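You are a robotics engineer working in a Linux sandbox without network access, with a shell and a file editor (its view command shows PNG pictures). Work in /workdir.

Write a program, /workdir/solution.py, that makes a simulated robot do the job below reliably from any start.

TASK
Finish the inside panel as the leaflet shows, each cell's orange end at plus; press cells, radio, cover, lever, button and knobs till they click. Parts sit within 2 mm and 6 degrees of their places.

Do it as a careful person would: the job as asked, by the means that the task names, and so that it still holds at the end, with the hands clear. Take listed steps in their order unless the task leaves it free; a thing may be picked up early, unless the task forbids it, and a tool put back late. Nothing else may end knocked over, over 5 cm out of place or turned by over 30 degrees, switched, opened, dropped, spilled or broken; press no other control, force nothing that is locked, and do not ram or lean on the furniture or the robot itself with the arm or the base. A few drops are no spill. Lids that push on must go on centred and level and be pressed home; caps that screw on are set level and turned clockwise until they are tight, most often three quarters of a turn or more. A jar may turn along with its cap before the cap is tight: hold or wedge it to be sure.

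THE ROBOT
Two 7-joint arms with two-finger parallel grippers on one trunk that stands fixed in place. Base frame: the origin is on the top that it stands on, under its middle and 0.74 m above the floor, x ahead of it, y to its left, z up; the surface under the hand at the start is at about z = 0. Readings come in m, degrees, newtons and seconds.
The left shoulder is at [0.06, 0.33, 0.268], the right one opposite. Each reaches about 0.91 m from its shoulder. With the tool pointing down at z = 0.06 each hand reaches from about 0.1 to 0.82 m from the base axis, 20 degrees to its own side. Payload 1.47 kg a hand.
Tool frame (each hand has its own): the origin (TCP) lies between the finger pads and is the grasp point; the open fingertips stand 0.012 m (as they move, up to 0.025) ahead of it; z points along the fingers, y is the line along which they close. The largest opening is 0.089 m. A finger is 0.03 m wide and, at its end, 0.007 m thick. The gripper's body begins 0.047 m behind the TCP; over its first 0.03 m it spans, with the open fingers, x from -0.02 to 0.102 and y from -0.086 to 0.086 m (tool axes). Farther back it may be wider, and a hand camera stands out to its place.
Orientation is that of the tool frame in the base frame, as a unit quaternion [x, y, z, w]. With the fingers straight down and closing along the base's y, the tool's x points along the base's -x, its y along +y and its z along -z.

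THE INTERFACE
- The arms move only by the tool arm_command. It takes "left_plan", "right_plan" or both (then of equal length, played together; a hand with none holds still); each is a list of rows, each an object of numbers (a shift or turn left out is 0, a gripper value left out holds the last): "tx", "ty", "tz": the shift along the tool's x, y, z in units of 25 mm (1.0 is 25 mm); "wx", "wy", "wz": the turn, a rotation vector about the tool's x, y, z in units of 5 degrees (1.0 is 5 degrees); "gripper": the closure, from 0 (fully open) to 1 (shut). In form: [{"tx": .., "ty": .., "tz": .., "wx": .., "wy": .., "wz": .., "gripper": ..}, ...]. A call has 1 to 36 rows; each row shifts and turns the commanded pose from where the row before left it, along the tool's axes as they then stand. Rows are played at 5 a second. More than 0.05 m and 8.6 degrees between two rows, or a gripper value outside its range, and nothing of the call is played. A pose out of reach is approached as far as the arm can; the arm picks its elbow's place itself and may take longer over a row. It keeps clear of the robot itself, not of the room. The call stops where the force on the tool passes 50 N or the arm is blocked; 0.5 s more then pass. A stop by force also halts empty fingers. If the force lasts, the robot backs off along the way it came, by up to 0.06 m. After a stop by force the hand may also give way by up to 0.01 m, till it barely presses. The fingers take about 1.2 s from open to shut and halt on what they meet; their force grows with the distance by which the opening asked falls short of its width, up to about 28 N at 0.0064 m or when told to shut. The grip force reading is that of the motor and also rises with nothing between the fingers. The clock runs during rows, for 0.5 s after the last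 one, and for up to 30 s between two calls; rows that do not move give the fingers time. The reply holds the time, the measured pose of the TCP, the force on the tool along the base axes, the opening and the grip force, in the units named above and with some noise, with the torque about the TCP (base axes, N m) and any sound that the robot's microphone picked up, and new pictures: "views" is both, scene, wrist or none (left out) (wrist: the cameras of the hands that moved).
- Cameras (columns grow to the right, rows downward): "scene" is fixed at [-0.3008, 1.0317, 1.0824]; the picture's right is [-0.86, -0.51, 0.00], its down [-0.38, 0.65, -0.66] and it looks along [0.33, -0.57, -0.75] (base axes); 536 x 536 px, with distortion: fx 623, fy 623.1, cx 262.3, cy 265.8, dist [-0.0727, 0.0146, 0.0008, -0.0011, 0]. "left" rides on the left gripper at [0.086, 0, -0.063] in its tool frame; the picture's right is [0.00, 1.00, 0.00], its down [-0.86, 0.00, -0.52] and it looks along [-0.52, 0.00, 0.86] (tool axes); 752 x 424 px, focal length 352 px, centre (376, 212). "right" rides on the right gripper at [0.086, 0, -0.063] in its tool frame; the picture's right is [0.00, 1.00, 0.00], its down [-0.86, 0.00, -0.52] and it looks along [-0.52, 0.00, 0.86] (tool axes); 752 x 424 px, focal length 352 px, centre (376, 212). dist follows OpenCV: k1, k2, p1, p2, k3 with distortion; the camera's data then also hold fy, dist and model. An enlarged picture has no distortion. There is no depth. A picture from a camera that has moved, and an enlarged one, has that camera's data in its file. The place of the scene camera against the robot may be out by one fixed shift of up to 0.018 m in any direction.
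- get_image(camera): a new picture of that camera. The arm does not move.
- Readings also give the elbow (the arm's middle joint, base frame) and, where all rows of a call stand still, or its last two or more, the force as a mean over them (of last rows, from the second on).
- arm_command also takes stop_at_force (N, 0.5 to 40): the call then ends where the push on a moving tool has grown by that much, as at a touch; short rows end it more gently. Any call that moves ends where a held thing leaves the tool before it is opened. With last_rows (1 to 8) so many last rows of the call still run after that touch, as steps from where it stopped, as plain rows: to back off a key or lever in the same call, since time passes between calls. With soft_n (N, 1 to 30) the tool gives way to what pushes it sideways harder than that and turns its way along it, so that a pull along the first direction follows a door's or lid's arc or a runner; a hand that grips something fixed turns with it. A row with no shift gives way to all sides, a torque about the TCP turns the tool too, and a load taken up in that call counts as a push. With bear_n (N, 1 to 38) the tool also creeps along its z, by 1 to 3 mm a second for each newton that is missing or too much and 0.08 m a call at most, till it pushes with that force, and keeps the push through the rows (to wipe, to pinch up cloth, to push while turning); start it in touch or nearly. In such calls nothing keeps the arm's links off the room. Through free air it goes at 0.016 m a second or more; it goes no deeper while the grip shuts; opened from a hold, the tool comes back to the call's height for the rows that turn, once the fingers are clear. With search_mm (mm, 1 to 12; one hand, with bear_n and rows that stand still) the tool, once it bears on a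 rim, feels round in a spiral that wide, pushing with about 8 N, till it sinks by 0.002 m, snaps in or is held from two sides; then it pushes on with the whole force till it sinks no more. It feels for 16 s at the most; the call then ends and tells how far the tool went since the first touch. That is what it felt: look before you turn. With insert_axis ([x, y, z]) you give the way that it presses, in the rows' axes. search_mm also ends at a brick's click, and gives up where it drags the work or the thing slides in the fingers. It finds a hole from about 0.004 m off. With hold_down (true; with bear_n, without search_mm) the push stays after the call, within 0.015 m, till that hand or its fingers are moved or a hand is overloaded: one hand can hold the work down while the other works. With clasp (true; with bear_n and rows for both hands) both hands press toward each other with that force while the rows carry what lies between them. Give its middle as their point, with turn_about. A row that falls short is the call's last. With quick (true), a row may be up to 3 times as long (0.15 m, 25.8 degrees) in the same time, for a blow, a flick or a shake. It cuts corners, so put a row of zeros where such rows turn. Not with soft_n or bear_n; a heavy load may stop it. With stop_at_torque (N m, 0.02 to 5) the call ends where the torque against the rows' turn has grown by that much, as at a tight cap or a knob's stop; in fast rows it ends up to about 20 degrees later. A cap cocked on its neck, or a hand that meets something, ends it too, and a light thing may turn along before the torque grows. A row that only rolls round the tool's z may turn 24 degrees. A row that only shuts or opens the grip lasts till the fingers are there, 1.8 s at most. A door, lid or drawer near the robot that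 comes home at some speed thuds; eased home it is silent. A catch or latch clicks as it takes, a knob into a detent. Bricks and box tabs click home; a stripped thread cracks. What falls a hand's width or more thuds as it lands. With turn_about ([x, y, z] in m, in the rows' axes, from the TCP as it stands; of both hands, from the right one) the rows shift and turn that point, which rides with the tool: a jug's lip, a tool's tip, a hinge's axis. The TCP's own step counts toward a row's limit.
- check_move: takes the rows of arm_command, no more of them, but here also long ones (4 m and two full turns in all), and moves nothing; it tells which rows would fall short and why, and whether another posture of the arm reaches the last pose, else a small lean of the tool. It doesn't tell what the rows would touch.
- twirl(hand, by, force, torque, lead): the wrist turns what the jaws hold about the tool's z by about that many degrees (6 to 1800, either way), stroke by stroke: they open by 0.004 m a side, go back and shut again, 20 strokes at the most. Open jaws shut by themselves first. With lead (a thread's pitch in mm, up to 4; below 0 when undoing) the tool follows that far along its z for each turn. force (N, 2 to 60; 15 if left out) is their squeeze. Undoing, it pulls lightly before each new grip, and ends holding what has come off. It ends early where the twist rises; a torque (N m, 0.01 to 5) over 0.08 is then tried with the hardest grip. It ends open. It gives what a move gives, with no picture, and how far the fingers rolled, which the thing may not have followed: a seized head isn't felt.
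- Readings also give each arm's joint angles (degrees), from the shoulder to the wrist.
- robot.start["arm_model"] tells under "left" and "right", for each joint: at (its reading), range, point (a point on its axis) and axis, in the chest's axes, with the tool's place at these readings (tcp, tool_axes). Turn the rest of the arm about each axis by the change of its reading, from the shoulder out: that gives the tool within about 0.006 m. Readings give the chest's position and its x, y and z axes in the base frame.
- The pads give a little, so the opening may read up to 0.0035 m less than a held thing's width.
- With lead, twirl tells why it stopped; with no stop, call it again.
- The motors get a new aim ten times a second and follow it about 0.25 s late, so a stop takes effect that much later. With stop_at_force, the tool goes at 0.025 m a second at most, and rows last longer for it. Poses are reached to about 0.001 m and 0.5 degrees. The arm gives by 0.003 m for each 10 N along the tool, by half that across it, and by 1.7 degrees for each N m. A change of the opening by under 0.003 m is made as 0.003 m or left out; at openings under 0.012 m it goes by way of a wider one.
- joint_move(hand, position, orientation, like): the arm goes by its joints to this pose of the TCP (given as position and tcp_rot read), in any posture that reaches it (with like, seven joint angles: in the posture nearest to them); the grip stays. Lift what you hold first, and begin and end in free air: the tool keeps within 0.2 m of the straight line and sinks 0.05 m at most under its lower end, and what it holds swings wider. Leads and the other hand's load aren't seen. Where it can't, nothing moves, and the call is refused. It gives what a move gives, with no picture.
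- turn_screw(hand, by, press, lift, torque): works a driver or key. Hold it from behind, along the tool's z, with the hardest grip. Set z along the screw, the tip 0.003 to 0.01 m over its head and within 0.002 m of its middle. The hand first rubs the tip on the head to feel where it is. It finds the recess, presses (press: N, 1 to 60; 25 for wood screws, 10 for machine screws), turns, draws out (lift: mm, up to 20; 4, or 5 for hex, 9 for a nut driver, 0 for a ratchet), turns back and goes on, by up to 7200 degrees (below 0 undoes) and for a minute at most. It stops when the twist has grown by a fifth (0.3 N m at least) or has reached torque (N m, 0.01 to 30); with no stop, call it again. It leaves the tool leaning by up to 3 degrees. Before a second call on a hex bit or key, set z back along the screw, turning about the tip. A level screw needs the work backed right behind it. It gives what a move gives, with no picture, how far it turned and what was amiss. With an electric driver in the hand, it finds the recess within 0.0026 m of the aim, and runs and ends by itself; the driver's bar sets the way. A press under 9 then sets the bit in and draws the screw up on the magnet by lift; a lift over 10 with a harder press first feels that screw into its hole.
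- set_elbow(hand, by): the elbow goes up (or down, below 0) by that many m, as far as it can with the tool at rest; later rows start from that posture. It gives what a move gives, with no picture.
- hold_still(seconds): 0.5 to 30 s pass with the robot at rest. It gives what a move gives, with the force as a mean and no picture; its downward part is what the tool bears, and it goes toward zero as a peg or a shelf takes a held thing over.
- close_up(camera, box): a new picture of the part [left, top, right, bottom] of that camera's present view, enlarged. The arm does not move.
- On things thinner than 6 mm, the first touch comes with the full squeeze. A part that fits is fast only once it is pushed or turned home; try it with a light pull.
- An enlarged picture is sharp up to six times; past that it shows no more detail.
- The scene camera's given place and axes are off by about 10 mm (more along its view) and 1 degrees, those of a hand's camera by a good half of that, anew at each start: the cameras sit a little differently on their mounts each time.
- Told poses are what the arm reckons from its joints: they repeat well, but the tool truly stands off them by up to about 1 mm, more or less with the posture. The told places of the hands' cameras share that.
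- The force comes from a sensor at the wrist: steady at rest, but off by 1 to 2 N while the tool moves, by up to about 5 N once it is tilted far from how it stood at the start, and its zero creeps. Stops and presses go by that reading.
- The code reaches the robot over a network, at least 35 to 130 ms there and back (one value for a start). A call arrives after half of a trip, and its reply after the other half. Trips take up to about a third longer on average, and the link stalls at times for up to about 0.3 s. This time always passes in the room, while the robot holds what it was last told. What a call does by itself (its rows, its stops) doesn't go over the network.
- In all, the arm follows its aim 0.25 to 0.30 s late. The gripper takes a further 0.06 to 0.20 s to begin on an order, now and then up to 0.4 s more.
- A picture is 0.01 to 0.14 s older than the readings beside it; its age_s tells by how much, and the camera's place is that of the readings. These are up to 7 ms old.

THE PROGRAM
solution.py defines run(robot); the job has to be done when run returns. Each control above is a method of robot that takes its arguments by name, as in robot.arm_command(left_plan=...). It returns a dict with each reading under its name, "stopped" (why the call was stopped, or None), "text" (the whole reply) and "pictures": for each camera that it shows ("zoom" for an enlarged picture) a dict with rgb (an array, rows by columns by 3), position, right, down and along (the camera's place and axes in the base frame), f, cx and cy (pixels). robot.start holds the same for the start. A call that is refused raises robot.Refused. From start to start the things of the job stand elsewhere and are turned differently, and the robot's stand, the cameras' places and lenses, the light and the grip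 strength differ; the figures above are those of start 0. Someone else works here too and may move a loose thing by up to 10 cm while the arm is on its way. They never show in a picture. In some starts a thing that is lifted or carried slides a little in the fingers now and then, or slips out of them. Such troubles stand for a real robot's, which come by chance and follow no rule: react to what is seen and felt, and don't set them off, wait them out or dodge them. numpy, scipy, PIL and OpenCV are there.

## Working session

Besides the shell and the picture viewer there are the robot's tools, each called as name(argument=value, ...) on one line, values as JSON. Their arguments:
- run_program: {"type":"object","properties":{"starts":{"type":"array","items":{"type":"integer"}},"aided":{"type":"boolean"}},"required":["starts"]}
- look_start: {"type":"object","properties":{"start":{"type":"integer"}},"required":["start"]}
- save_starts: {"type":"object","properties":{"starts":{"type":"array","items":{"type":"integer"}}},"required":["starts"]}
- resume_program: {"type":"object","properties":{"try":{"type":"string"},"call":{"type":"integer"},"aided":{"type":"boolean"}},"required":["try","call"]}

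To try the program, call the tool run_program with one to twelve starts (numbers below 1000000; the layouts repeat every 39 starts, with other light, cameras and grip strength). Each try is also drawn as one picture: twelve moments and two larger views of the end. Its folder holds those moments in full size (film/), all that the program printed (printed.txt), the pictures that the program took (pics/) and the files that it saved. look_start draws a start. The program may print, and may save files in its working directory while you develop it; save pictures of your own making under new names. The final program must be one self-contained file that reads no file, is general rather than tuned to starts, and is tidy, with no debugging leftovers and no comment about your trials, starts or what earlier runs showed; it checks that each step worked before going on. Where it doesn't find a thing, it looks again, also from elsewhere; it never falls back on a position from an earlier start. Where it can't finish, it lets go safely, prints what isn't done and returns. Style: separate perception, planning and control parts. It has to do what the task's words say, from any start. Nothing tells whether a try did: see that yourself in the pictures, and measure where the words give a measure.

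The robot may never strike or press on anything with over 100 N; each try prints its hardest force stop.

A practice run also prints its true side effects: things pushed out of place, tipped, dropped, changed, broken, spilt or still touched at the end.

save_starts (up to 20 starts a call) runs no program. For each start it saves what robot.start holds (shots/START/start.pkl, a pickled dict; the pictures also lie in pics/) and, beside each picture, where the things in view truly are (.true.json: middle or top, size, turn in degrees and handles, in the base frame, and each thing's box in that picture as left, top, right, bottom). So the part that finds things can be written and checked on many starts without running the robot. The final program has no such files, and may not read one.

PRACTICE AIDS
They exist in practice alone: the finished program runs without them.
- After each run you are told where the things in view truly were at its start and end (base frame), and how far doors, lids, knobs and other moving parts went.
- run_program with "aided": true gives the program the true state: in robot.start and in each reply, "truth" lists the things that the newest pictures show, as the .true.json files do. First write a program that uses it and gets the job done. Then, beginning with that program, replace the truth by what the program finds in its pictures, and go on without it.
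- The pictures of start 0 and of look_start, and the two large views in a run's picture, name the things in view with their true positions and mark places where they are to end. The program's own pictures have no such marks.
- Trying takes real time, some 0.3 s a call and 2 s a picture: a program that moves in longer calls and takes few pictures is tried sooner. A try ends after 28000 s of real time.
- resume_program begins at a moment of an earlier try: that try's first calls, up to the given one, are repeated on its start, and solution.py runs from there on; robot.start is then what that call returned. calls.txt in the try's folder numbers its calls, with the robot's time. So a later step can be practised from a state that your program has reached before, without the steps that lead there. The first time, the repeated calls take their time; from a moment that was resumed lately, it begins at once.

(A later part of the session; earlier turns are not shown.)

```bash
cd /workdir && cat src/d1_grips.py src/d3_moves.py
```

```text
# ======================================================================================
# Planning: the ways to hold a part
# ======================================================================================

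@dataclass(eq=False)
class Grip:
    tool: np.ndarray            # the tool's pose in the part's frame
    width: float
    cost: float = 0.0


def grips_on(pinch, body, hub, bite, offset):
    """Every way in which the pads cover enough of the pinch's faces while the hand stays off the body."""
    faces = lattice((-pinch.half[0], 0, -pinch.half[1]), (pinch.half[0], 0, pinch.half[1]), 1.5)
    body, hub = carry(inverse(pinch.frame), body), carry(inverse(pinch.frame), hub)
    beside = np.abs(body[:, 1]) - pinch.width / 2
    for angle in pinch.leans:
        lean = turn(Y, angle + offset)
        face, solid = faces @ lean[:3, :3], body @ lean[:3, :3]
        side = np.abs(face[:, 0]).max() + 16
        asides = [sign * (side - inside) for inside in (7, 12, 20, 32) for sign in (1, -1) if side > inside + 4]
        for aside in [0.0] + asides:
            inset = 15 - np.abs(face[:, 0] - aside)
            under = np.abs(solid[:, 0] - aside) < 17
            in_plate, in_bar = under & (beside > 0.3) & (beside < 11), under & (beside > 7) & (beside < 18)
            deepest = min(solid[in_plate, 2].min(initial=99) - 0.8, solid[in_bar, 2].min(initial=99) + 5,
                          solid[:, 2].min() + 45)
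            if inset.max() < 2:
                continue
            first = face[inset >= 2, 2].min()
            for tip in np.unique(np.minimum(first + bite + np.array([0, 1.2, 2.5, 4, 6, 9, 13, 19]), deepest)):
                covered = np.minimum(inset + 1, tip - face[:, 2])
                patch = face[covered >= 0.25 * bite]
                if covered.max() < bite - 0.1 or (span := norm(np.ptp(patch, axis=0))) < 2:
                    continue
                arm = norm((patch.mean(axis=0) - hub @ lean[:3, :3])[[0, 2]])
                cost = 4 * bite / min(covered.max(), 3 * bite) + 8 / min(span, 20) + 0.06 * (arm + abs(aside))
                tool = pinch.frame @ lean @ shift(aside, 0, tip - tip_reach(pinch.width))
                yield Grip(tool, pinch.width, pinch.cost + cost)
                yield Grip(tool @ turn(Z, 180), pinch.width, pinch.cost + cost)


@functools.cache
def grips_of(kind, offset=0):
    """The grips on a part, the safest first; with an offset, those that lean between the usual ones."""
    body = np.r_[kind.filling, kind.shape.points[::3]]
    hub = kind.axis * (kind.filling.mean(axis=0) @ kind.axis)
    grips = (grip for pinch in kind.pinches for grip in grips_on(pinch, body, hub, kind.bite, offset))
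    return sorted(grips, key=lambda grip: grip.cost)


def fingertips(heading, lean=0, nod=0):
    """The shut fingertips resting on the origin; if they lean to a side or nod, by their lowest edge."""
    edge = shift(13.5 * np.sign(nod), -7 * np.sign(lean), -tip_reach(0))
    return Grip(turn(Z, heading) @ DOWN @ turn(X, lean) @ turn(Y, nod) @ edge, 0)


def wider(width, by):
    return min(width + by, FULL_GAP)


def side_by_side(giving, taking):
    """Whether a second hand can come and take the part with its grip, and the first one leave."""
    between = inverse(giving.tool) @ taking.tool
    givers = hand_boxes(giving.width, wider(giving.width, 8))
    fingers, rest = hand_skin(taking.width, wider(taking.width, 8))
    for step, backs in ((23, [(0, 0)]), (2, [(0, 0), (0, 15), (0, 40), (15, 0), (40, 0)])):
        for giver_back, taker_back in backs:
            T = shift(z=giver_back) @ between @ shift(z=-taker_back)
            near, far = carry(T, fingers[::step]), carry(T, rest[::step])
            if (box_distance(givers[0], near) < 3 or box_distance(givers[1], near) < 8
                    or box_distance(givers[0], far) < 8 or box_distance(givers[1], far) < 20):
                return False
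    return True
# ======================================================================================
# Planning: which hand takes a part, how, and whether it passes it to the other
# ======================================================================================

APPROACH, LIFT, HOVER = 60.0, 55.0, 30.0
EXCHANGE_COST = 7.0


@dataclass(eq=False)
class Stand:
    """One hand at the part: where the part is, and the arm's posture before it goes straight there."""
    hand: str
    grip: Grip
    part: np.ndarray
    opened: float
    before: np.ndarray = None
    rest: np.ndarray = None     # the posture of the other arm meanwhile
    cost: float = 0.0
    short: float = 0.0          # how far above its seat the fingers have to let the part go
    rise: float = LIFT          # how much of a lift goes straight up; the rest goes back along the fingers

    @property
    def tool(self):
        return self.part @ self.grip.tool

    def lift(self, tool):
        """The poses through which the part is lifted."""
        raised = shift(z=self.rise) @ tool
        return [raised, raised @ shift(z=self.rise - LIFT)]


class Planner:
    def __init__(self, world):
        self.world = world
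        self.refused = []       # (hand, tool pose) that turned out not to work

    def rests(self, hand):
        """Postures in which an idle arm is out of the way, the usual one first."""
        swing = SIDE[hand] * self.world.arms[hand].sense
        return np.array([[swing * out, -8, 0, 108, 0, 64, 0] for out in (85, 35, 105)], float)

    def on_tool(self, hand, gap=None):
        load = self.world.loads[hand]
        balls = hand_balls(self.world.gaps[hand] if gap is None else gap)
        return np.r_[balls, load_balls(load.kind, load.in_tool)] if load else balls

    def space(self, hand, others=None, gap=None):
        """The room of an arm while the other stands as it does, or in one of the given postures."""
        other = OTHER[hand]
        others = self.world.postures[other][None] if others is None else others
        return Space(self.world.arms[hand], self.on_tool(hand, gap), self.world.things + self.world.bounds,
                     self.world.arms[other].balls(others, self.on_tool(other)))

    def plan_way(self, hand, goal, trail):
        """The postures on the way to a goal, or None. A load is carried low and well within the table."""
        def toll(places):
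            if not self.world.loads[hand]:
                return np.zeros(len(places))
            return (np.maximum(0, places[:, 2] - 130) + np.maximum(0, 200 - self.world.inside_table(places))) / 2
        return self.space(hand).route(self.world.postures[hand], goal, trail, toll)

    def allowed(self, hand, tool):
        return not any(hand == whose and all(np.less(apart(tool, bad), (12, 10))) for whose, bad in self.refused)

    def reachable(self, hand, stands, way, aloft=False):
        """Those of the stands that the arm can take up along way(stand), its last pose coming first."""
        foot = self.world.arms[hand].foot
        stands = [stand for stand in stands
                  if norm(stand.tool[:2, 3] - foot[:2]) < 900 and self.allowed(hand, stand.tool)]
        if not stands:
            return []
        rests = self.rests(OTHER[hand])
        space = self.space(hand, rests, max(stand.opened for stand in stands))
        upheaval = 0.5 + (6 if self.world.loads[hand] else 0.5) * space.crowds(self.world.postures[hand])
        elsewhere = [not self.world.stands_in(OTHER[hand], rest, 8) for rest in rests]
        bother = np.arange(len(rests)) / 4 + upheaval * elsewhere
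        found = zip(stands, *space.stands([way(stand) for stand in stands], aloft, bother))
        done = [replace(stand, hand=hand, before=path[-1], rest=rests[rest], cost=stand.cost + cost)
                for stand, path, cost, rest in found if cost < np.inf]
        return sorted(done, key=lambda stand: stand.cost)

    def take_options(self, thing, grips):
        """The grips whose fingertips have room at the part as it lies, as stands, the most promising first."""
        relief = Relief(self.world.besides(thing), finger_room=1)
        tools = thing.pose @ np.array([grip.tool for grip in grips])
        tilts = tilt_of(-tools[:, :3, 2])
        usable = (tilts < 65) & relief.may_admit(tools, np.array([grip.width for grip in grips]))
        by_a_foot = any(norm(thing.middle - arm.foot) < 150 for arm in self.world.arms.values())
        rise = LIFT if not by_a_foot else 15 if thing.kind in (CELL, SPINDLE) else 5
        stands = [Stand('', grips[k], thing.pose, 0.0, rise=rise,
                        cost=grips[k].cost + tilts[k] / 20 + (tilts[k] / 45) ** 4) for k in np.flatnonzero(usable)]
        return relief, sorted(stands, key=lambda stand: stand.cost)

    def takes(self, relief, options, hands, wanted=lambda stand: True, batch=16):
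        """Yields lists of stands in which the hands can take the part, one stand for each way of turning the tool."""
        seen, found = set(), []
        for stand in options:
            key = (stand.grip.tool[:3, :3] * 5).round().astype(int).tobytes()
            if key in seen:
                continue
            width = stand.grip.width
            by = next((by for by in (14, 9, 5) if relief.admits(stand.tool, width, wider(width, by), APPROACH)), 0)
            if by and wanted(stand):
                seen.add(key)
                found.append(replace(stand, opened=wider(width, by), cost=stand.cost + 6 / by))
            if len(found) == batch:
                yield [taken for hand in hands for taken in self.reachable(hand, found, self.way_to_take)]
                found = []
        yield [taken for hand in hands for taken in self.reachable(hand, found, self.way_to_take)]

    @staticmethod
    def way_to_take(stand):
        return [stand.tool, *stand.lift(stand.tool), stand.tool @ shift(z=-APPROACH)]

    def put_options(self, kind, seat, grips):
        """For each grip the stands in which the fingertips have room when the part is about to go home."""
        relief = Relief(self.world.things, finger_room=0)
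        held, widths = np.array([grip.tool for grip in grips]), np.array([grip.width for grip in grips])
        options = {}
        for part in seat @ kind.turns[::3 if kind is BUTTON else 1]:
            tools = shift(z=kind.loose[-1]) @ part @ held
            tilts = tilt_of(-tools[:, :3, 2])
            for k in np.flatnonzero((tilts < 47) & relief.may_admit(tools, widths)):
                cost = grips[k].cost + tilts[k] / 7 + (tilts[k] / 33) ** 4
                options.setdefault(grips[k], []).append(Stand('', grips[k], part, wider(widths[k], 4), cost=cost))
        return relief, options

    @staticmethod
    def lowest(kind, relief, stand):
        """The stand with the lowest height at which the hand has room to let the part go, or None."""
        for short in kind.loose:
            if relief.admits(shift(z=short) @ stand.tool, stand.grip.width, stand.opened, 30):
                return replace(stand, short=short, cost=stand.cost + (short - kind.loose[0]) / 2)
        return None

    def puts(self, kind, relief, stands, hand):
        stands = [stand for stand in (self.lowest(kind, relief, stand) for stand in stands) if stand]
        return self.reachable(hand, stands,
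                              lambda stand: [shift(z=z) @ stand.tool for z in (stand.short, kind.lead + HOVER)])

    def best_puts(self, kind, relief, options, hand, count=10):
        """The best stands at the seat for one hand, with grips that differ."""
        stands = sorted(itertools.chain(*options.values()), key=lambda stand: stand.cost)
        found = {}
        for k in range(0, min(len(stands), 480), 60):
            for stand in self.puts(kind, relief, stands[k:k + 60], hand):
                found.setdefault(stand.grip, stand)
            if len(found) >= count:
                break
        return sorted(found.values(), key=lambda stand: stand.cost)[:3 * count]

    def plan_take(self, thing, seat):
        """The stand in which to take a part so that it can reach its seat, or None."""
        kind, grips = thing.kind, grips_of(thing.kind)
        relief, options = self.take_options(thing, grips)
        at_seat, put_options = self.put_options(kind, seat, grips)
        best = None
        direct = sorted((stand for stand in options if stand.grip in put_options),
                        key=lambda stand: stand.cost + min(put.cost for put in put_options[stand.grip]))
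        for takes in itertools.islice(self.takes(relief, direct, OTHER, lambda stand: any(
                self.lowest(kind, at_seat, put) for put in put_options[stand.grip])), 8):
            for hand in OTHER:
                mine = {take.grip: take for take in takes if take.hand == hand}
                for put in self.puts(kind, at_seat, [put for grip in mine for put in put_options[grip]], hand):
                    cost = mine[put.grip].cost + put.cost
                    if not best or cost < best.cost:
                        best = replace(mine[put.grip], cost=cost)
            if best:
                break
        if best and best.cost < 2 * grips[0].cost + EXCHANGE_COST + 4:
            return best
        for hand in OTHER:
            for put in self.best_puts(kind, at_seat, put_options, OTHER[hand])[:12]:
                worth = [stand for stand in options if not best or stand.cost + put.cost + EXCHANGE_COST < best.cost]
                for takes in itertools.islice(self.takes(relief, worth[:1500], [hand],
                                                         lambda stand: side_by_side(stand.grip, put.grip)), 4):
                    cost = takes[0].cost + put.cost + EXCHANGE_COST if takes else np.inf
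                    if cost < (best.cost if best else np.inf):
                        best = replace(takes[0], cost=cost)
                    if takes:
                        break
        anyhow = (takes for offset in (0, 5, -5)
                  for takes in self.takes(*self.take_options(thing, grips_of(kind, offset)), OTHER) if takes)
        return best or min(next(anyhow, []), key=lambda stand: stand.cost, default=None)

    def plan_put(self, hand, seat):
        """The stand in which this hand brings its load to the seat, or None."""
        load = self.world.loads[hand]
        grip = Grip(inverse(load.in_tool), load.width)
        relief, options = self.put_options(load.kind, seat, [grip])
        return next(iter(self.puts(load.kind, relief, options.get(grip, []), hand)), None)

    def plan_exchange(self, hand, seat):
        """Two stands, the giver's and the taker's, that bring the load nearer to its seat; or None."""
        load, other = self.world.loads[hand], OTHER[hand]
        giving, grips = Grip(inverse(load.in_tool), load.width), grips_of(load.kind)
        relief, options = self.put_options(load.kind, seat, grips)
        beside = {grip: options[grip] for grip in list(options)[:600] if side_by_side(giving, grip)}
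        puts = self.best_puts(load.kind, relief, beside, other)[:6]
        return next(filter(None, (self.meeting(hand, giving, put.grip) for put in puts)), None)

    def meeting(self, hand, giving, taking):
        """Where in the air two hands can hold a part together."""
        other, random = OTHER[hand], np.random.default_rng(len(self.refused))
        parts = np.tile(np.eye(4), (6000, 1, 1))
        parts[:, :3, :3] = Rotation.random(len(parts), random_state=random).as_matrix()
        parts[:, :3, 3] = random.uniform((200, -200, 130), (360, 200, 300), (len(parts), 3))
        ease = sum((parts @ grip.tool)[:, :3, 2] @ (0.3, -0.8 * SIDE[whose], -1)
                   for whose, grip in ((hand, giving), (other, taking)))
        parts = parts[np.argsort(-ease)[:150]]
        paths, costs = {}, parts[:, 2, 3] / 100
        for whose, grip in ((hand, giving), (other, taking)):
            space = self.space(whose, self.rests(OTHER[whose])[:1], wider(grip.width, 10))
            ways = [[part @ grip.tool, part @ grip.tool @ shift(z=-APPROACH)] for part in parts]
            paths[whose], cost, _ = space.stands(ways, hand_too=True)
            costs = costs + np.where([self.allowed(whose, way[0]) for way in ways], cost, np.inf)
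        for k in np.argsort(costs)[:np.isfinite(costs).sum()]:
            balls = [self.world.arms[whose].balls(paths[whose][k][:1], hand_balls(FULL_GAP)) for whose in (hand, other)]
            if all(ball_gap(centres[:, links < 7], radii[links < 7], *rest[:2]) > 40
                   for (centres, radii, links), rest in (balls, balls[::-1])):
                return (Stand(hand, giving, parts[k], wider(giving.width, 8), paths[hand][k][0], self.rests(other)[0]),
                        Stand(other, taking, parts[k], wider(taking.width, 8), paths[other][k][1]))
        return None

    def plan_set_down(self, hand):
        """The stand in which to lay the load on a free place of the mat that both hands reach well, or None."""
        load = self.world.loads[hand]
        kind, grip = load.kind, Grip(inverse(load.in_tool), load.width)
        relief, opened = Relief(self.world.things, finger_room=3), wider(load.width, 8)
        room = ndimage.distance_transform_edt(relief.heights[::5, ::5] == 0) * 5
        places = lattice((100, -450, 0), (520, 450, 0), 30)
        places = places[self.world.inside_table(places) > 90]

        def unease(place):
            crowding = max(0, kind.shape.radius + 60 - room[tuple(relief.cell(place) // 5)])
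            return crowding * 10 + sum(abs(norm(place - arm.foot) - 420) for arm in self.world.arms.values())

        stands = []
        for place, rest, spin in itertools.product(sorted(places, key=unease)[:12:4], resting_poses(kind), kind.turns):
            tilt = tilt_of(-(rest @ spin @ grip.tool)[:3, 2])
            cost = unease(place) / 100 + tilt / 15 + tilt_of(rest[:3, 2]) / 90
            stands += [Stand('', grip, shift(*place) @ turn(Z, yaw) @ rest @ spin, opened, cost=cost)
                       for yaw in range(0, 360, 45) if tilt < 65]
        for short in (0, 3, 8, 15):
            fitting = (replace(stand, short=short) for stand in sorted(stands, key=lambda stand: stand.cost)
                       if relief.admits(shift(z=short) @ stand.tool, load.width, opened))
            if found := self.reachable(hand, list(itertools.islice(fitting, 120)), lambda stand: [
                    stand.tool, stand.tool @ shift(z=-APPROACH), shift(z=LIFT) @ stand.tool]):
                return found[0]
        return None

    def handiest(self, stands, way, aloft=False):
        """The stand that either hand takes up most easily from where it is, or None."""
        found = [stand for hand in OTHER if not self.world.loads[hand]
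                 for stand in self.reachable(hand, stands, way, aloft)]
        return min(found, default=None, key=lambda stand: stand.cost + norm(
            (stand.before - self.world.postures[stand.hand]) * JOINT_WEIGHTS) / 80)

    def plan_press(self, thing):
        """The stand in which the shut fingertips, or an edge of them, rest on a part that is home; or None."""
        relief = Relief(self.world.besides(thing), finger_room=0)
        under = carry(thing.pose, lattice((-4, -4, 0), (4, 4, 0), 1))[:, :2]
        top = max(solid.roof(thing.pose, under).max() for solid in thing.shape.solids)
        over = pose(np.r_[thing.pose[:2, 3], top], self.world.housing.pose[:3, :3])
        # Tips that lie along a cell would slide off it.
        skews = (0, 20, -20) if thing.kind is CELL else (0, 30, -30, 60, -60, 90)
        hover = shift(z=thing.kind.loose[-1] + HOVER)
        for leans in ((0,), (10, -10), (20, -20), (32, -32)):
            stands = [Stand('', fingertips(across + skew, lean), over, 0.0, cost=abs(skew) / 45)
                      for across in (90, -90) for skew in skews for lean in leans]
            stands = [stand for stand in stands if relief.admits(shift(z=1) @ stand.tool, 0, 0)] or stands
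            if found := self.handiest(stands, lambda stand: [stand.tool, hover @ stand.tool]):
                return found
        return None

    def ways_out(self, thing, relief):
        """Level shifts along which a part can slide to a freer place, the best first."""
        points, world = carry(thing.pose, thing.kind.probes), self.world
        around = points[::5, None] + at_height(np.r_[circle(20, 8), circle(50, 8)], 0)
        posts = np.array([np.zeros(3)] + [arm.foot for arm in world.arms.values()])

        def caught(points):
            return (relief.over(relief.heights, points) < -2).mean()

        def unease(move):
            place = thing.middle + move
            return (4 * caught(around + move) + np.maximum(0, 240 - norm(place - posts)).sum() / 100
                    + max(0, 90 - world.inside_table([place])[0]) / 50 + norm(move) / 400)

        moves = [move for way in (10, 18, 30, 50, 80) for move in at_height(circle(2 * way, 16), 0)
                 if max(caught(points + step) for step in np.linspace(0, move, 12)) < caught(points) + 0.01]
        return sorted((move for move in moves if unease(move) < unease(np.zeros(3)) - 0.05), key=unease)

    def behind(self, thing, relief, way, aside):
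        """Yields stands with the shut fingers close behind a part that is to go this way, one for each turn of them."""
        across = np.cross(Z, way)
        points = carry(thing.pose, thing.kind.probes) - thing.middle
        back = (points[np.abs(points @ across - aside) < 7] @ way).min(initial=0)
        spots = thing.middle + aside * across + (back - np.arange(4, 31, 4))[:, None] * way
        spots[:, 2] = self.world.level_at(spots[:, :2]) + 3
        spots = spots[spots[:, 2] < thing.middle[2] + 1]
        tilts = [(0, 0)] + [tilt for angle in (15, -15, 30, -30) for tilt in ((angle, 0), (0, angle))]
        for heading, tilt in itertools.product(range(0, 360, 30), tilts):
            stands = (Stand('', fingertips(heading, *tilt), shift(*spot), 0.0, cost=norm(tilt) / 10) for spot in spots)
            yield from itertools.islice((stand for stand in stands if relief.admits(stand.tool, 0, 0)), 1)

    def plan_push(self, thing):
        """A stand behind a hemmed-in part, and the shift of the hand that brings it into the open; or None."""
        with_it, without = Relief(self.world.things, finger_room=2), Relief(self.world.besides(thing), finger_room=1)
        for aside, move in itertools.product((0, 0.3, -0.3), self.ways_out(thing, without)[:12]):
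            stands = [stand for stand in self.behind(thing, with_it, unit(move), aside * thing.shape.radius)
                      if all(without.admits(shift(*share * move) @ stand.tool, 0, 0) for share in (0.3, 0.65, 1))]
            if found := self.handiest(stands, lambda stand: [
                    stand.tool, shift(*move) @ stand.tool, stand.tool @ shift(z=-APPROACH)]):
                return found, move
        return None

    def in_sight(self, patch, eye):
        """Whether nothing known stands between a camera and the patch."""
        points = np.r_[patch.corners[patch.corners[:, 2] > 0], [patch.middle]]
        return not any(thing.shape.hides(carry(inverse(thing.pose), points), carry(inverse(thing.pose), eye), -8).any()
                       for thing in self.world.things if thing.shape in (MAST, ARM_FOOT, EASEL)
                       and thing.shape.distance(carry(inverse(thing.pose), points)).min() > 8)

    def plan_look(self, patch):
        """A stand with a slanting view of the patch, from another side than before; or None."""
        stands = []
        for heading, lean, distance in itertools.product(range(0, 360, 30), (5, -10, 20), (260, 360)):
            tool = shift(*patch.middle) @ turn(Z, heading) @ DOWN @ turn(Y, lean) @ shift(*-carry(CAMERA, distance * Z))
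            eye = carry(tool, CAMERA[:3, 3])
            side = unit((eye - patch.middle)[:2])
            cost = sum(10 * max(0, side @ look) for look in patch.looks) - 14 * abs(side @ patch.toward)
            if self.in_sight(patch, eye):
                stands.append(Stand('', Grip(tool, FULL_GAP), np.eye(4), FULL_GAP,
                                    cost=cost + abs(lean - 5) / 10 + distance / 70))
        return self.handiest(stands, lambda stand: [stand.tool], aloft=True)

    def plan_overview(self, hand, bearing):
        """The stand from which a hand's camera looks down on a sector of the table, or None."""
        over = shift(*self.world.arms[hand].foot) @ turn(Z, bearing * SIDE[hand]) @ shift(420, 0, 440)
        tool = over @ turn(Y, 13) @ turn(Z, -90) @ turn(X, 180) @ inverse(CAMERA)
        stand = Stand(hand, Grip(tool, FULL_GAP), np.eye(4), FULL_GAP)
        return next(iter(self.reachable(hand, [stand], lambda stand: [tool], aloft=True)), None)
```

```bash
cd /workdir && cat src/b4_world.py src/c2_chart.py
```

```text
# ======================================================================================
# Models: what is known of the table
# ======================================================================================

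@dataclass(eq=False)
class Thing:
    shape: Shape
    pose: np.ndarray
    kind: Kind = None
    seat: np.ndarray = None     # its pose in the housing, once it is home
    leaning: bool = False
    proud: bool = False         # in its socket, but still to be pressed

    @property
    def middle(self):
        return carry(self.pose, self.shape.middle)

    @property
    def solids(self):
        """What it takes up; the housing's pocket is free."""
        return (POCKET_WALLS if self.shape is HOUSING else self.shape).solids

    @property
    def corners(self):
        return carry(self.pose, self.shape.corners)


class Patch(Thing):
    """Something on the table that isn't yet known: its size, and the share of it that has each hue."""

    def __init__(self, T, size, hues):
        super().__init__(Shape([slab(*size, 0, 32)], spacing=10), T)
        self.size, self.hues = np.sort(size), hues
        self.suspect = None     # the kind of part that it is thought to be
        self.stray = False      # whether that part has fallen or been moved, so that it may lie anyhow
        self.looks = []         # the directions from which it has been looked at
        self.toward = np.zeros(2)       # the line along which to look next
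        self.views = []

    @classmethod
    def of(cls, kind, T, level=0.0):
        """The patch that a part at this pose would make."""
        place, size, angle = cv2.minAreaRect(carry(T, kind.shape.corners)[:, :2].astype(np.float32))
        patch = cls(shift(*place, level) @ turn(Z, angle), np.maximum(size, 25), {})
        patch.suspect = kind
        return patch

    def play(self, kind):
        """How far from its middle that of a part of this kind may lie."""
        return 10 + abs(kind.shape.radius - norm(self.size) / 2)

    def misfit(self, kind):
        """How unlikely it is to be a part of this kind; below 0 where it is thought to be one."""
        size = np.sort(kind.shape.high - kind.shape.low)[1:]
        unlike = 1.5 if not self.hues else norm(np.log((self.size + 4) / (size + 4))) * 3 + sum(
            abs(min(share * 4, 1) - (hue == kind.hue)) for hue, share in self.hues.items())
        return unlike if not self.suspect else min(unlike, 4) / 4 - 1.1 if kind is self.suspect else 9.0


@dataclass(eq=False)
class Load:
    """A part in the fingers, with its pose in the tool's frame."""
    kind: Kind
    in_tool: np.ndarray
    width: float
    sound: bool = True          # whether it is still held by the faces by which it was taken


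class World:
    def __init__(self, start):
        chest = pose(np.array(start['chest position']) * 1000, np.array(start['chest axes']).T)
        self.arms = {hand: Arm(start['arm_model'][hand], chest) for hand in ('left', 'right')}
        self.things = [Thing(MAST, np.eye(4))] + [Thing(ARM_FOOT, shift(*arm.foot)) for arm in self.arms.values()]
        self.table = None
        self.postures, self.gaps, self.loads = {}, {}, {hand: None for hand in self.arms}

    def besides(self, *things):
        return [thing for thing in self.things if thing not in things]

    def with_shape(self, shape):
        return next((thing for thing in self.things if thing.shape is shape), None)

    @property
    def housing(self):
        return self.with_shape(HOUSING)

    @property
    def patches(self):
        return [thing for thing in self.things if isinstance(thing, Patch)]

    @property
    def furniture(self):
        return [thing for thing in self.besides(*self.patches) if not thing.kind]

    @property
    def bounds(self):
        """The room behind the robot and past the table, which is not charted and so not entered."""
        far = 660 if self.table is None else max(660, self.table[:, 0].max())
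        return [Thing(BEHIND, np.eye(4)), Thing(BEYOND, shift(far))]

    def stands_in(self, hand, posture, slack):
        return np.abs(self.postures[hand] - posture).max() < slack

    def loose(self, *kinds):
        return [thing for thing in self.things if thing.kind in kinds and thing.seat is None]

    def home(self, *kinds):
        return [thing for thing in self.things if thing.kind in kinds and thing.seat is not None]

    def unfinished(self, kind):
        """How many seats of the kind are not yet properly filled."""
        return len(kind.seats) - sum(not thing.proud for thing in self.home(kind))

    def free_seats(self, kind):
        return [seat for seat in kind.seats if all(apart(seat, thing.seat)[0] > 8 for thing in self.home(kind))]

    def level_at(self, places):
        """Height at each place (x, y) of the broad surface there, on which a part can lie."""
        plates = [thing for thing in self.things if thing.shape in (*BOARDS, FIXTURE)] + self.home(CARRIER, COVER)
        solids = [(thing.solids[0], thing) for thing in plates]
        solids += [(solid, thing) for thing in self.things if thing.shape is HOUSING for solid in thing.solids]
        return np.max([solid.roof(thing.pose, places) for solid, thing in solids], axis=0, initial=0)

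    def ground_under(self, points, slack=1.5):
        """Heights of the known things under each point, and at four places just beside it: (5, n)."""
        places = points[:, :2] + np.r_[[(0, 0)], circle(2 * slack, 4)][:, None]
        near = [thing for thing in self.besides(*self.patches) if thing.shape not in (MAST, ARM_FOOT, EASEL)
                and norm(points - thing.middle).min() < thing.shape.radius + 40]
        return np.max([np.zeros(places.shape[:2])] + [solid.roof(thing.pose, places) for thing in near
                                                      for solid in thing.solids], axis=0)

    def mark(self, kind, T):
        """Notes a place where a part has to be looked at again."""
        self.things.append(Patch.of(kind, T, self.level_at(carry(T, [kind.shape.middle])[:, :2]).item()))
        return self.things[-1]

    def lose(self, kind, T):
        """Notes where a part was last known to be."""
        self.mark(kind, T).stray = True

    def strays(self, kind):
        return [patch for patch in self.patches if patch.stray and patch.suspect is kind]

    def inside_table(self, places):
        """How far each place lies from the table's edge."""
        return np.array([cv2.pointPolygonTest(self.table.astype(np.float32), place[:2].tolist(), True)
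                         for place in places])

    def place_housing(self, T):
        """Moves the housing with all that is fixed to it."""
        for thing in [self.housing, self.with_shape(FIXTURE)] + self.home(*STEPS):
            thing.pose = T if thing.seat is None else T @ thing.seat
# ======================================================================================
# Perception: a chart of the table, the furniture on it and the patches that may be parts
# ======================================================================================

MAT_COLOUR = np.array([74, 111, 144])
MAT_SPREAD, BOARD_SPREAD = np.array([0.13, 0.07, 0.5]), np.array([0.2, 0.16, 0.7])


def find_mount(views, gaps):
    """The camera's true pose on its hand, from pictures of the fingers at several gaps."""
    sights = [(view.placed(CAMERA), finger_shape(round(gap, 1), True)) for view, gap in zip(views, gaps)]
    fit = max((fit_shape(sights, CAMERA @ shift(0, y, z) @ inverse(CAMERA), (7, 7, 10, 0.7, 0.7, 0.7), CAMERA, 9, 150)
               for y in (-6, 6) for z in (-15, 0, 15)), key=lambda fit: fit.support)
    fit = fit_shape(sights, fit.pose, (2, 2, 2, 0.6, 0.6, 0.6), fit.pose @ CAMERA, 1.5)
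    return inverse(fit.pose) @ CAMERA, fit.support


def find_gains(views):
    """The gains that rid a camera of its colour cast, judged by the mat; None if too little of that is seen."""
    places, samples = lattice((100, -350, 0), (450, 350, 0), 10), []
    for view in views:
        pixels = view.project(places)
        samples += list(view.sample(view.rgb, pixels)[view.holds(pixels) & ~view.blocked(places)])
    if len(samples) < len(places) / 2:
        return None
    gains = MAT_COLOUR / np.maximum(np.median(samples, axis=0), 1)
    return gains / np.cbrt(gains.prod())


def unlike(view, ground, spread):
    """How far each pixel's colour is from that of the ground around it; under 1 it counts as ground."""
    if ground.sum() < 200:
        return np.full(ground.shape, 9.0)
    colour, ground = view.colour[::4, ::4], ground[::4, ::4]
    usual = background = np.median(colour[ground], axis=0)
    for tolerance in (2.2, 1.0):
        weight = (ground & (norm((colour - background) / spread) < tolerance))[..., None]
        sums = cv2.GaussianBlur(np.dstack([colour * weight, weight]).astype(np.float32), (0, 0), 8 * view.focal / FOCAL)
        background = (sums[..., :3] + 0.002 * usual) / (sums[..., 3:] + 0.002)
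    return norm((view.colour - cv2.resize(background, view.size)) / spread)


def foreign(view, furniture):
    """For each pixel: 0 where it looks like the mat or a board, 1 where it doesn't, NaN where neither is to be seen."""
    placed = [(thing.shape, thing.pose) for thing in furniture]
    boards = view.cover([item for item in placed if item[0] in BOARDS], 3)
    free = ~view.cover([item for item in placed if item[0] not in BOARDS] + view.blockers, 3)
    blue = view.colour[..., 0] > 0.35
    away = unlike(view, free & blue & ~boards, MAT_SPREAD)
    away = np.where(boards, np.minimum(away, unlike(view, free & boards & ~blue, BOARD_SPREAD)), away)
    return np.where(free, np.clip(away - 0.6, 0, 1), np.nan).astype(np.float32)


class Chart:
    """The table from above as some views show it, leaving out what the given things explain."""
    PITCH, CORNER, SIZE = 2.0, np.array([-200, -960]), (510, 960)

    def __init__(self, views, things, level=8.0):
        places = np.stack(np.indices(self.SIZE), axis=-1) * self.PITCH + self.CORNER
        places = np.dstack([places, np.full(self.SIZE, level)])
        self.seen, self.strange = np.zeros(self.SIZE), np.zeros(self.SIZE)
        self.hues = {hue: np.zeros(self.SIZE) for hue in HUES}
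        for view in views:
            pixels = view.project(places)
            strange = view.sample(foreign(view, things), pixels)
            weight = (np.isfinite(strange) & view.holds(pixels, 2)) * unit(view.eye - places)[..., 2] ** 4
            strange = np.nan_to_num(strange) * weight
            self.seen += weight
            self.strange += strange
            for hue, total in self.hues.items():
                total += HUES[hue](view.sample(view.colour, pixels)) * strange
        self.share = self.strange / np.maximum(self.seen, 1e-6)
        self.bare = (self.seen > 0) & (self.share < 0.3)

    def place(self, cells):
        return np.asarray(cells) * self.PITCH + self.CORNER

    def inside(self, outline):
        cells = ((outline - self.CORNER) / self.PITCH).round().astype(np.int32)
        return cv2.fillConvexPoly(np.zeros(self.SIZE, np.uint8), cv2.convexHull(cells[:, ::-1].copy()), 1) > 0

    def table(self):
        """The outline of the mat."""
        regions, _ = ndimage.label(ndimage.binary_opening(self.bare, iterations=4))
        areas = np.bincount(regions.ravel())[1:]
        places = self.place(np.argwhere(np.isin(regions, 1 + np.flatnonzero(areas > 0.1 * areas.max()))))
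        return places[ConvexHull(places).vertices]

    def patches(self, table, keen=False):
        """What may be parts; when keen, fainter and smaller spots count too."""
        strange = (self.share > (0.3 if keen else 0.55)) & ndimage.binary_erosion(self.inside(table), iterations=3)
        strange = ndimage.binary_opening(ndimage.binary_closing(strange), np.ones((2, 2) if keen else (3, 3)))
        regions, count = ndimage.label(strange)
        found = []
        for region in (regions == k for k in range(1, count + 1)):
            if region.sum() * self.PITCH ** 2 > (60 if keen else 110):
                place, size, angle = cv2.minAreaRect(self.place(np.argwhere(region)).astype(np.float32))
                hues = {hue: total[region].sum() / self.strange[region].sum() for hue, total in self.hues.items()}
                if min(size) > 7 or cv2.pointPolygonTest(table.astype(np.float32), place, True) > 20:
                    found.append(Patch(shift(*place) @ turn(Z, angle), size, hues))
        return found


def best_rectangle(evidence, size, rim=12):
    """Where on the chart a rectangle with evidence inside and none around it lies best."""
    small = cv2.resize(evidence.astype(np.float32), None, fx=0.5, fy=0.5, interpolation=cv2.INTER_AREA)
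    pitch, best = 2 * Chart.PITCH, (-np.inf, None)
    half = int(norm(np.add(size, 2 * rim)) / 2 / pitch) + 1
    grid = np.stack(np.mgrid[-half:half + 1, -half:half + 1], axis=-1) * pitch
    for angle in range(-90, 90, 3):
        beyond = (np.abs(grid @ turn(Z, angle)[:2, :2]) - np.divide(size, 2)).max(axis=-1)
        inner, ring = beyond < 0, (beyond >= 0) & (beyond < rim)
        border = inner & (beyond > -rim)
        scores = cv2.filter2D(small, -1, inner / inner.sum() + 0.5 * (border / border.sum() - ring / ring.sum()),
                              borderType=cv2.BORDER_CONSTANT)
        cell = np.unravel_index(scores.argmax(), scores.shape)
        if scores[cell] > best[0]:
            best = scores[cell], shift(*(np.multiply(cell, pitch) + Chart.PITCH / 2 + Chart.CORNER)) @ turn(Z, angle)
    return best


def find_furniture(views, known):
    """The table's outline, and those of the easel, the fixture and the two boards that are newly found."""
    chart = Chart(views, known, level=5)
    table = chart.table()
    evidence = np.where(chart.inside(table), np.where(chart.seen > 0, 2 * chart.share - 1, 0), -0.2)
    things = []
    for shape, height in ((EASEL, 0), (FIXTURE, HOUSING_TOP), (PARTS_BOARD, 0), (CELL_BOARD, 0)):
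        if any(thing.shape is shape for thing in known):
            continue
        score, T = best_rectangle(evidence, (shape.high - shape.low)[:2])
        fits = []
        for angle in (0, 180):
            start = T @ turn(Z, angle) @ shift(*-shape.middle[:2], height)
            if shape is not EASEL or start[0, 0] > 0:
                sights = [(view, HOUSING if shape is FIXTURE else shape) for view in views]
                fits.append(fit_shape(sights, start, (6, 6, 0, 0, 0, 2), reach=10))
        fit = max(fits, key=lambda fit: fit.support)
        if score > 0.8:
            things += [Thing(shape, fit.pose)] + [Thing(HOUSING, fit.pose)] * (shape is FIXTURE)
            evidence[chart.inside(carry(fit.pose, shape.corners)[:, :2])] = -1
    return table, things
```

```bash
cd /workdir && cat src/e4_fitter.py src/f_job.py; cat dev/t_drag.py dev/t_plan.py dev/ed.py dev/lg.sh
```

```text
# ======================================================================================
# Control: taking, passing, inserting and pressing
# ======================================================================================

class Fitter:
    """The work of the hands on one part."""

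    def __init__(self, scout):
        self.scout, self.mover, self.rig = scout, scout.mover, scout.rig
        self.planner, self.world = scout.planner, scout.world
        self.earlier_clicks = 0     # those heard before the part in work came to its socket

    def wants_click(self, kind):
        return kind.clicks and self.rig.clicks == self.earlier_clicks

    def held(self, hand):
        """The pose of the part in this hand."""
        return self.rig.tool(hand) @ self.world.loads[hand].in_tool

    def look_at_load(self, hand):
        load = self.world.loads[hand]
        view = self.scout.look(hand, carry(self.held(hand), load.kind.shape.corners), 8)
        load.in_tool = find_in_hand(view, view.tool, load)

    def close_on(self, stand):
        """Shuts the fingers and tells whether they hold the faces that they were meant to."""
        self.rig.set_gap(stand.hand, 0, pause=1)
        return abs(self.world.gaps[stand.hand] - stand.grip.width + 0.3) < 1.3

    def feel_for_cradle(self, stand):
        """A cell lies deep between two ribs: the half shut fingertips touch down on them."""
        hand = stand.hand
        self.rig.set_gap(hand, stand.grip.width + 3.5)
        self.rig.slide(hand, shift(z=-1.2) @ stand.tool, step=0.7, stop_at_force=3.5)
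        self.rig.slide(hand, shift(z=0.4) @ self.rig.tool(hand))

    def take(self, thing, stand):
        """Lifts a loose part."""
        self.mover.take_up(stand)
        self.mover.check(stand, stand.tool, *stand.lift(stand.tool))
        hand, kind = stand.hand, thing.kind
        seen = confirm(self.scout.look_at_table(hand, thing, 12), thing)
        if seen is not None and norm(carry(seen, kind.shape.corners) - thing.corners).max() > 3.5:
            thing.pose = seen
            raise Setback(f'the {kind.name} lies a little otherwise than it seemed')
        self.world.things.remove(thing)
        if seen is None:
            self.world.lose(kind, thing.pose)
            raise Setback(f'the {kind.name} is not where it was')
        try:
            stand = replace(stand, part=seen)
            target = shift(z=2.0 if kind is CELL else 0.0) @ stand.tool
            self.mover.reach(stand, target @ shift(z=-APPROACH * 0.6))
            self.mover.reach(stand, target, step=4, tolerance=2.2, stop_at_force=6)
            if kind is CELL:
                self.feel_for_cradle(stand)
            if not self.close_on(stand):
                self.planner.refused.append((hand, stand.tool))
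                raise Setback(f'the fingers missed the {kind.name}')
        except Setback:
            self.rig.set_gap(hand, stand.opened)
            self.mover.withdraw(hand, APPROACH)
            self.world.lose(kind, seen)
            raise
        self.world.loads[hand] = Load(kind, inverse(self.rig.tool(hand)) @ seen, self.world.gaps[hand])
        self.rig.slide(hand, *stand.lift(self.rig.tool(hand)), step=10, pause=1)
        self.look_at_load(hand)

    def push(self, thing, stand, move):
        """Slides a loose part along with the side of the shut fingers."""
        hand = stand.hand
        self.mover.take_up(stand)
        self.mover.check(stand, stand.tool, shift(*move) @ stand.tool)
        try:
            self.mover.reach(stand, stand.tool @ shift(z=-APPROACH * 0.6))
            self.mover.reach(stand, stand.tool, step=4, tolerance=2.2, stop_at_force=6)
            self.rig.slide(hand, shift(*move) @ stand.tool, step=4, stop_at_force=8)
            self.rig.slide(hand, shift(*-5 * unit(move)) @ self.rig.aims[hand])
        finally:
            self.world.things.remove(thing)
            self.world.lose(thing.kind, shift(*(self.rig.tool(hand) - stand.tool)[:2, 3]) @ thing.pose)
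            self.mover.withdraw(hand, APPROACH, up=0)

    def exchange(self, giver, taker):
        """Passes a part from one hand to the other."""
        load = self.world.loads[giver.hand]
        self.mover.take_up(giver)
        self.mover.take_up(taker)
        view = self.scout.look(taker.hand, carry(self.held(giver.hand), load.kind.shape.corners), 10)
        tool = self.rig.tool(giver.hand)
        taker = replace(taker, part=tool @ find_in_hand(view, tool, load, slack=2.5))
        try:
            self.mover.reach(taker, taker.tool @ shift(z=-APPROACH * 0.6))
            self.mover.reach(taker, taker.tool, step=4, tolerance=2.2, stop_at_force=4)
            if not self.close_on(taker):
                raise Setback(f'the {taker.hand} hand missed the {load.kind.name}')
        except Setback:
            self.planner.refused.append((taker.hand, taker.tool))
            self.rig.set_gap(taker.hand, taker.opened)
            self.mover.withdraw(taker.hand, APPROACH, up=0)
            raise
        self.world.loads[giver.hand] = None
        self.world.loads[taker.hand] = Load(load.kind, inverse(self.rig.tool(taker.hand)) @ taker.part,
                                            self.world.gaps[taker.hand])
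        try:
            self.rig.set_gap(giver.hand, giver.opened, pause=1)
        finally:
            self.mover.withdraw(giver.hand, APPROACH, up=0)
        self.look_at_load(taker.hand)

    def let_go(self, stand):
        self.world.loads[stand.hand] = None
        self.rig.set_gap(stand.hand, stand.opened, pause=1)
        self.mover.withdraw(stand.hand)

    def set_down(self, hand):
        """Lays the load on the mat, to be taken anew."""
        stand, kind = self.planner.plan_set_down(hand), self.world.loads[hand].kind
        self.mover.take_up(stand)
        self.rig.slide(hand, shift(z=stand.short - 1) @ stand.tool, step=2, stop_at_force=3)
        self.world.mark(kind, self.held(hand))
        self.let_go(stand)

    def aim(self, stand):
        """Looks at the part and at its socket from just above; the stand comes back with the exact seat."""
        hand, load, world = stand.hand, self.world.loads[stand.hand], self.world
        kind, seat = load.kind, inverse(world.housing.pose) @ stand.part
        self.mover.reach(stand, shift(z=kind.lead + 16) @ stand.tool)
        around = np.r_[carry(self.held(hand), kind.shape.corners), carry(stand.part, kind.shape.corners),
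                       carry(world.housing.pose, block((-35, 35), (seat[1, 3],), (0,)))]
        views = [self.scout.look(hand), self.scout.look(hand, around, 6)]
        before, load.in_tool = load.in_tool, find_in_hand(views[1], views[1].tool, load)
        if not np.less(apart(before, load.in_tool), (2.5, 5)).all():
            raise Setback(f'the {kind.name} has moved in the fingers')
        for view in views:
            view.blockers += [(kind.shape, view.tool @ load.in_tool), (POCKET_WALLS, world.housing.pose @ SUNKEN)]
        housing, part = find_socket(views, world.housing.pose, seat, next(iter(world.home(kind.base)), None))
        world.place_housing(housing)
        return replace(stand, part=part, grip=Grip(inverse(load.in_tool), load.width))

    def lower(self, stand):
        """Brings the part into its socket as far as the fingers may; returns its height over the seat."""
        hand, kind = stand.hand, self.world.loads[stand.hand].kind
        self.earlier_clicks = self.rig.clicks

        def height():
            return (self.held(hand) - stand.part)[2, 3]

        def sink(force, beyond, step):
            self.rig.slide(hand, shift(z=stand.short - beyond) @ stand.tool, step=step, stop_at_force=force)

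        self.mover.reach(stand, shift(z=kind.lead + 3) @ stand.tool, step=8, tolerance=2)
        sink(6, 0 if stand.short else 3, 1.5)
        if height() > max(stand.short + 1, 0.6 * kind.lead):
            down = (self.rig.tool(hand)[:3, :3].T @ -Z).tolist()
            self.rig.play(hand, [np.zeros(6)] * 4, bear_n=6, search_mm=3.5, insert_axis=down)
            aside = (self.held(hand) - stand.part)[:2, 3]
            if height() > kind.lead - 2.5 or norm(aside) > 4.5:
                raise Setback(f'the {kind.name} did not find its socket')
            stand = replace(stand, part=shift(*aside) @ stand.part)
        if height() > stand.short + 1 or (self.wants_click(kind) and not stand.short):
            sink(18, 1 if stand.short else 7, 1.5)
        if height() > max(stand.short + 2, 0.6 * kind.lead):
            raise Setback(f'the {kind.name} jammed in its socket')
        return height()

    def insert(self, stand):
        """Puts the load into its socket and lets it go there."""
        hand, kind = stand.hand, self.world.loads[stand.hand].kind
        self.mover.take_up(stand)
        try:
            stand = self.aim(stand)
            height = self.lower(stand)
        except Setback:
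            self.rig.slide(hand, shift(z=kind.lead + HOVER) @ stand.tool, step=6)
            raise
        self.world.things.append(Thing(kind.shape, stand.part, kind, seat=inverse(self.world.housing.pose) @ stand.part,
                                       proud=height > 1.2 or self.wants_click(kind)))
        self.let_go(stand)

    def adopt(self, thing, seat):
        """A part that has fallen squarely into a seat only has to be pressed."""
        thing.seat, thing.pose, thing.proud = seat, self.world.housing.pose @ seat, True
        self.earlier_clicks = self.rig.clicks

    def press(self, thing):
        """Presses a part home with the shut fingertips, ever harder until it clicks."""
        kind, stand = thing.kind, self.planner.plan_press(thing)
        self.mover.take_up(stand)
        self.mover.reach(stand, shift(z=kind.loose[-1] + 8) @ stand.tool)
        for force, step in ((14, 2), (28, 2), (40, 2), (40, 4)) if kind.clicks else ((8, 2), (22, 2)):
            self.rig.slide(stand.hand, shift(z=-3 - 0.4 * force) @ stand.tool, step=step, stop_at_force=force)
            height = (self.rig.tool(stand.hand) - stand.tool)[2, 3]
            if height < 1.5 and not self.wants_click(kind):
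                break
        self.mover.withdraw(stand.hand)
        thing.proud = False
        if height > 2.2 or (height < -2.2 and self.rig.clicks == self.earlier_clicks):
            self.world.things.remove(thing)
            self.world.lose(kind, thing.pose)
            raise Setback(f'the {kind.name} is not home')
        if self.wants_click(kind):
            print(f'The {kind.name} is down on its seat, but no click was heard.')
# ======================================================================================
# The job
# ======================================================================================

class Job:
    MOVES = 30                  # the most that are spent on one part
    CRAMPED = 30.0              # from this cost on, a part is pushed into the open before it is taken

    def __init__(self, robot):
        self.world = World(robot.start)
        self.rig, self.planner = Rig(robot, self.world), Planner(self.world)
        self.mover = Mover(self.rig, self.planner)
        self.scout = Scout(self.mover)
        self.fitter = Fitter(self.scout)
        self.adopted = False    # whether the part in work was last pressed where it had fallen
        self.pushes, self.fresh_starts = 0, 4

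    def holder(self):
        return next((hand for hand, load in self.world.loads.items() if load), None)

    def get_bearings(self):
        for hand in OTHER:
            tool = self.rig.tool(hand)
            self.rig.slide(hand, shift(z=max(0, 330 - tool[2, 3])) @ tool, step=40)
        for _ in range(3):
            self.scout.survey()
            if self.world.housing and self.world.with_shape(EASEL):
                return
        if not self.world.housing:
            raise GiveUp('the housing is nowhere to be seen')

    def fetch(self, kind, place):
        thing = self.scout.find(kind)
        seat = seat_under(kind, thing.pose, self.world)
        stand = self.planner.plan_take(thing, place) if seat is None or self.adopted else None
        self.adopted = not stand and seat is not None
        cramped = seat is None and self.pushes < 3 and (not stand or stand.cost > self.CRAMPED)
        if cramped and (way_out := self.planner.plan_push(thing)):
            self.pushes += 1
            self.fitter.push(thing, *way_out)
        elif stand:
            self.fitter.take(thing, stand)
        elif self.adopted:
            self.fitter.adopt(thing, seat)
        elif self.fresh_starts:
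            self.fresh_starts, self.planner.refused = self.fresh_starts - 1, []
            self.scout.survey()
        else:
            raise GiveUp(f'no way was found to take the {kind.name}')

    def advance(self, kind):
        """The next move that brings a part nearer to its seat."""
        if proud := [thing for thing in self.world.home(kind) if thing.proud]:
            return self.fitter.press(proud[0])
        hand, place = self.holder(), self.world.housing.pose @ self.world.free_seats(kind)[0]
        if not hand:
            return self.fetch(kind, place)
        self.scout.expect(kind)
        if self.world.loads[hand].sound:
            if stand := self.planner.plan_put(hand, place):
                return self.fitter.insert(stand)
            if stands := self.planner.plan_exchange(hand, place):
                return self.fitter.exchange(*stands)
        return self.fitter.set_down(hand)

    def install(self, kind):
        """Fills one more seat of the kind."""
        before = self.world.unfinished(kind)
        self.planner.refused, self.adopted, self.pushes = [], False, 0
        self.scout.expect(kind)
        for _ in range(self.MOVES):
            try:
                self.advance(kind)
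            except Setback as setback:
                print(f'Trying again: {setback}.')
            if self.world.unfinished(kind) < before:
                return
        raise GiveUp(f'the {kind.name} could not be fitted')

    def finish(self):
        """Leaves the hands empty and clear."""
        for step in (lambda: self.holder() and self.fitter.set_down(self.holder()), self.mover.park) * 2:
            with contextlib.suppress(Setback):
                step()


def run(robot):
    job = Job(robot)
    try:
        job.get_bearings()
        for kind in STEPS:
            while job.world.unfinished(kind):
                job.install(kind)
        print('All parts are fitted.')
    except Exception as reason:
        missing = [kind.name for kind in STEPS if job.world.unfinished(kind)]
        print(f'Stopped, as {reason}. Not fitted: {", ".join(missing)}.')
    finally:
        job.finish()
exec(open('/workdir/dev/lib.py').read())
def last_state(run,pat):
    L=open(f'runs/{run}/log.txt',errors='ignore').read().splitlines()
    n=[int(l.split()[0][1:]) for l in L if pat in l][0]
    return sorted(f for f in glob.glob(f'runs/{run}/[sv]*.pkl') if int(os.path.basename(f)[1:5])>=n)
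def show(W,P,th):
    t=time.time();r=P.plan_push(th)
    print(th.kind.name,th.middle,'tilt',round(float(tilt_of(th.pose[:3,2]))),'->',r and (r[0].hand,round(r[0].cost,1),round(float(tilt_of(-r[0].tool[:3,2]))),r[0].part[:3,3],r[1]),f'{time.time()-t:.0f}s',flush=True)
    if r:
        th.pose=shift(*r[1])@th.pose;b=P.plan_take(th,W.housing.pose@W.free_seats(th.kind)[0]);print('   then take',b and (b.hand,round(b.cost,1),round(float(tilt_of(-b.tool[:3,2])))))
W,P,v,d=wload('runs/029_start147/v0314_pre_lever.pkl');W.postures=wload('runs/029_start147/s0303.pkl')[0].postures;show(W,P,W.loose(LEVER)[0])
for run,kind in(('029_start127',BUTTON),('031_start175',CELL),('032_start180',BLACK_KNOB)):
    for f in last_state(run,'plan_take') [::-1]:
        if os.path.basename(f)[0]!='s': continue
        W,P=wload(f)[:2]
        if W.loose(kind): P.refused=[];print(f);show(W,P,W.loose(kind)[0]);break
W,P=wload('runs/029_start147/s0303.pkl');W.things=W.besides(*W.home(*STEPS))
for at,yaw in(((0,20),4),((0,30),0),((14,30),0),((10,25),40),((0,0),45)):
    th=Thing(RADIO.shape,W.housing.pose@shift(at[0],POCKET+at[1],-15)@turn(Z,yaw)@resting_poses(RADIO)[0],RADIO);W.things.append(th)
    b=P.plan_take(th,W.housing.pose@RADIO.seats[0]);print(at,yaw,th.middle,W.level_at(th.middle[None,:2]),'take',b and (b.hand,round(b.cost,1),b.grip.width,b.opened,round(float(tilt_of(-b.tool[:3,2])))))
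    if not b or b.cost>30: show(W,P,th)
    W.things.remove(th)
exec(open('/workdir/dev/lib.py').read());exec(open('/workdir/dev/truth.py').read())
only=os.environ.get('ONLY','').split(',')
for n in map(int,sys.argv[1:]):
    st=loadp(f'shots/{n}/start.pkl');W=World(st);W.things+=truth_things(saved_truth(n))
    for h in OTHER: W.postures[h]=np.array(st[h+'_joint angles']);W.gaps[h]=88
    P=Planner(W);line=f'{n}'
    for k in STEPS:
        for seat in k.seats:
            S=W.housing.pose@seat
            if not W.loose(k): W.things.append(Thing(k.shape,S,k,seat));continue
            th=W.loose(k)[0];t=time.time()
            if only==[''] or k.name in only:
                b=P.plan_take(th,S)
                if not b or b.cost>float(os.environ.get('OVER',0))+2*grips_of(k)[0].cost: line+=f' | {k.name[:4]} '+(f'{b.hand[0].upper()} c{b.cost:.0f} t{tilt_of(-b.tool[:3,2]):.0f} w{b.grip.width:.0f}' if b else f'NONE')+f' {th.middle[:2].round().astype(int)}'
            th.pose=S;th.seat=seat
    print(line,flush=True)
def sub(f,a,b,n=1):
    f=f if '/' in f else next(x for x in __import__('glob').glob('/workdir/src/*.py') if x.split('/')[-1].startswith(f))
    s=open(f).read()
    assert s.count(a)>=1,(f,a)
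    if n==1: assert s.count(a)==1,(f,a,s.count(a))
    open(f,'w').write(s.replace(a,b))
def between(f,a,b,new):
    """replace from the start of a up to the start of b (b=None: to the end)"""
    f=f if '/' in f else next(x for x in __import__('glob').glob('/workdir/src/*.py') if x.split('/')[-1].startswith(f))
    s=open(f).read();assert s.count(a)==1,(f,a,s.count(a));i=s.index(a);j=len(s) if b is None else s.index(b,i+1)
    open(f,'w').write(s[:i]+new+s[j:])
#!/bin/bash
# usage: lg.sh rundir [from call] [to call] [all]  -> condensed log
awk -v a=${2:-0} -v b=${3:-99999} -v all=${4:-0} '{n=substr($1,2)+0; if(n>=a&&n<=b){ if(all|| $0 !~ /\]     [lr] / || $0 ~ /stopped|snap|thud/) print substr($0,1,210)}}' /workdir/runs/$1/log.txt | uniq | awk '!(seen[$0]++>1)'
```

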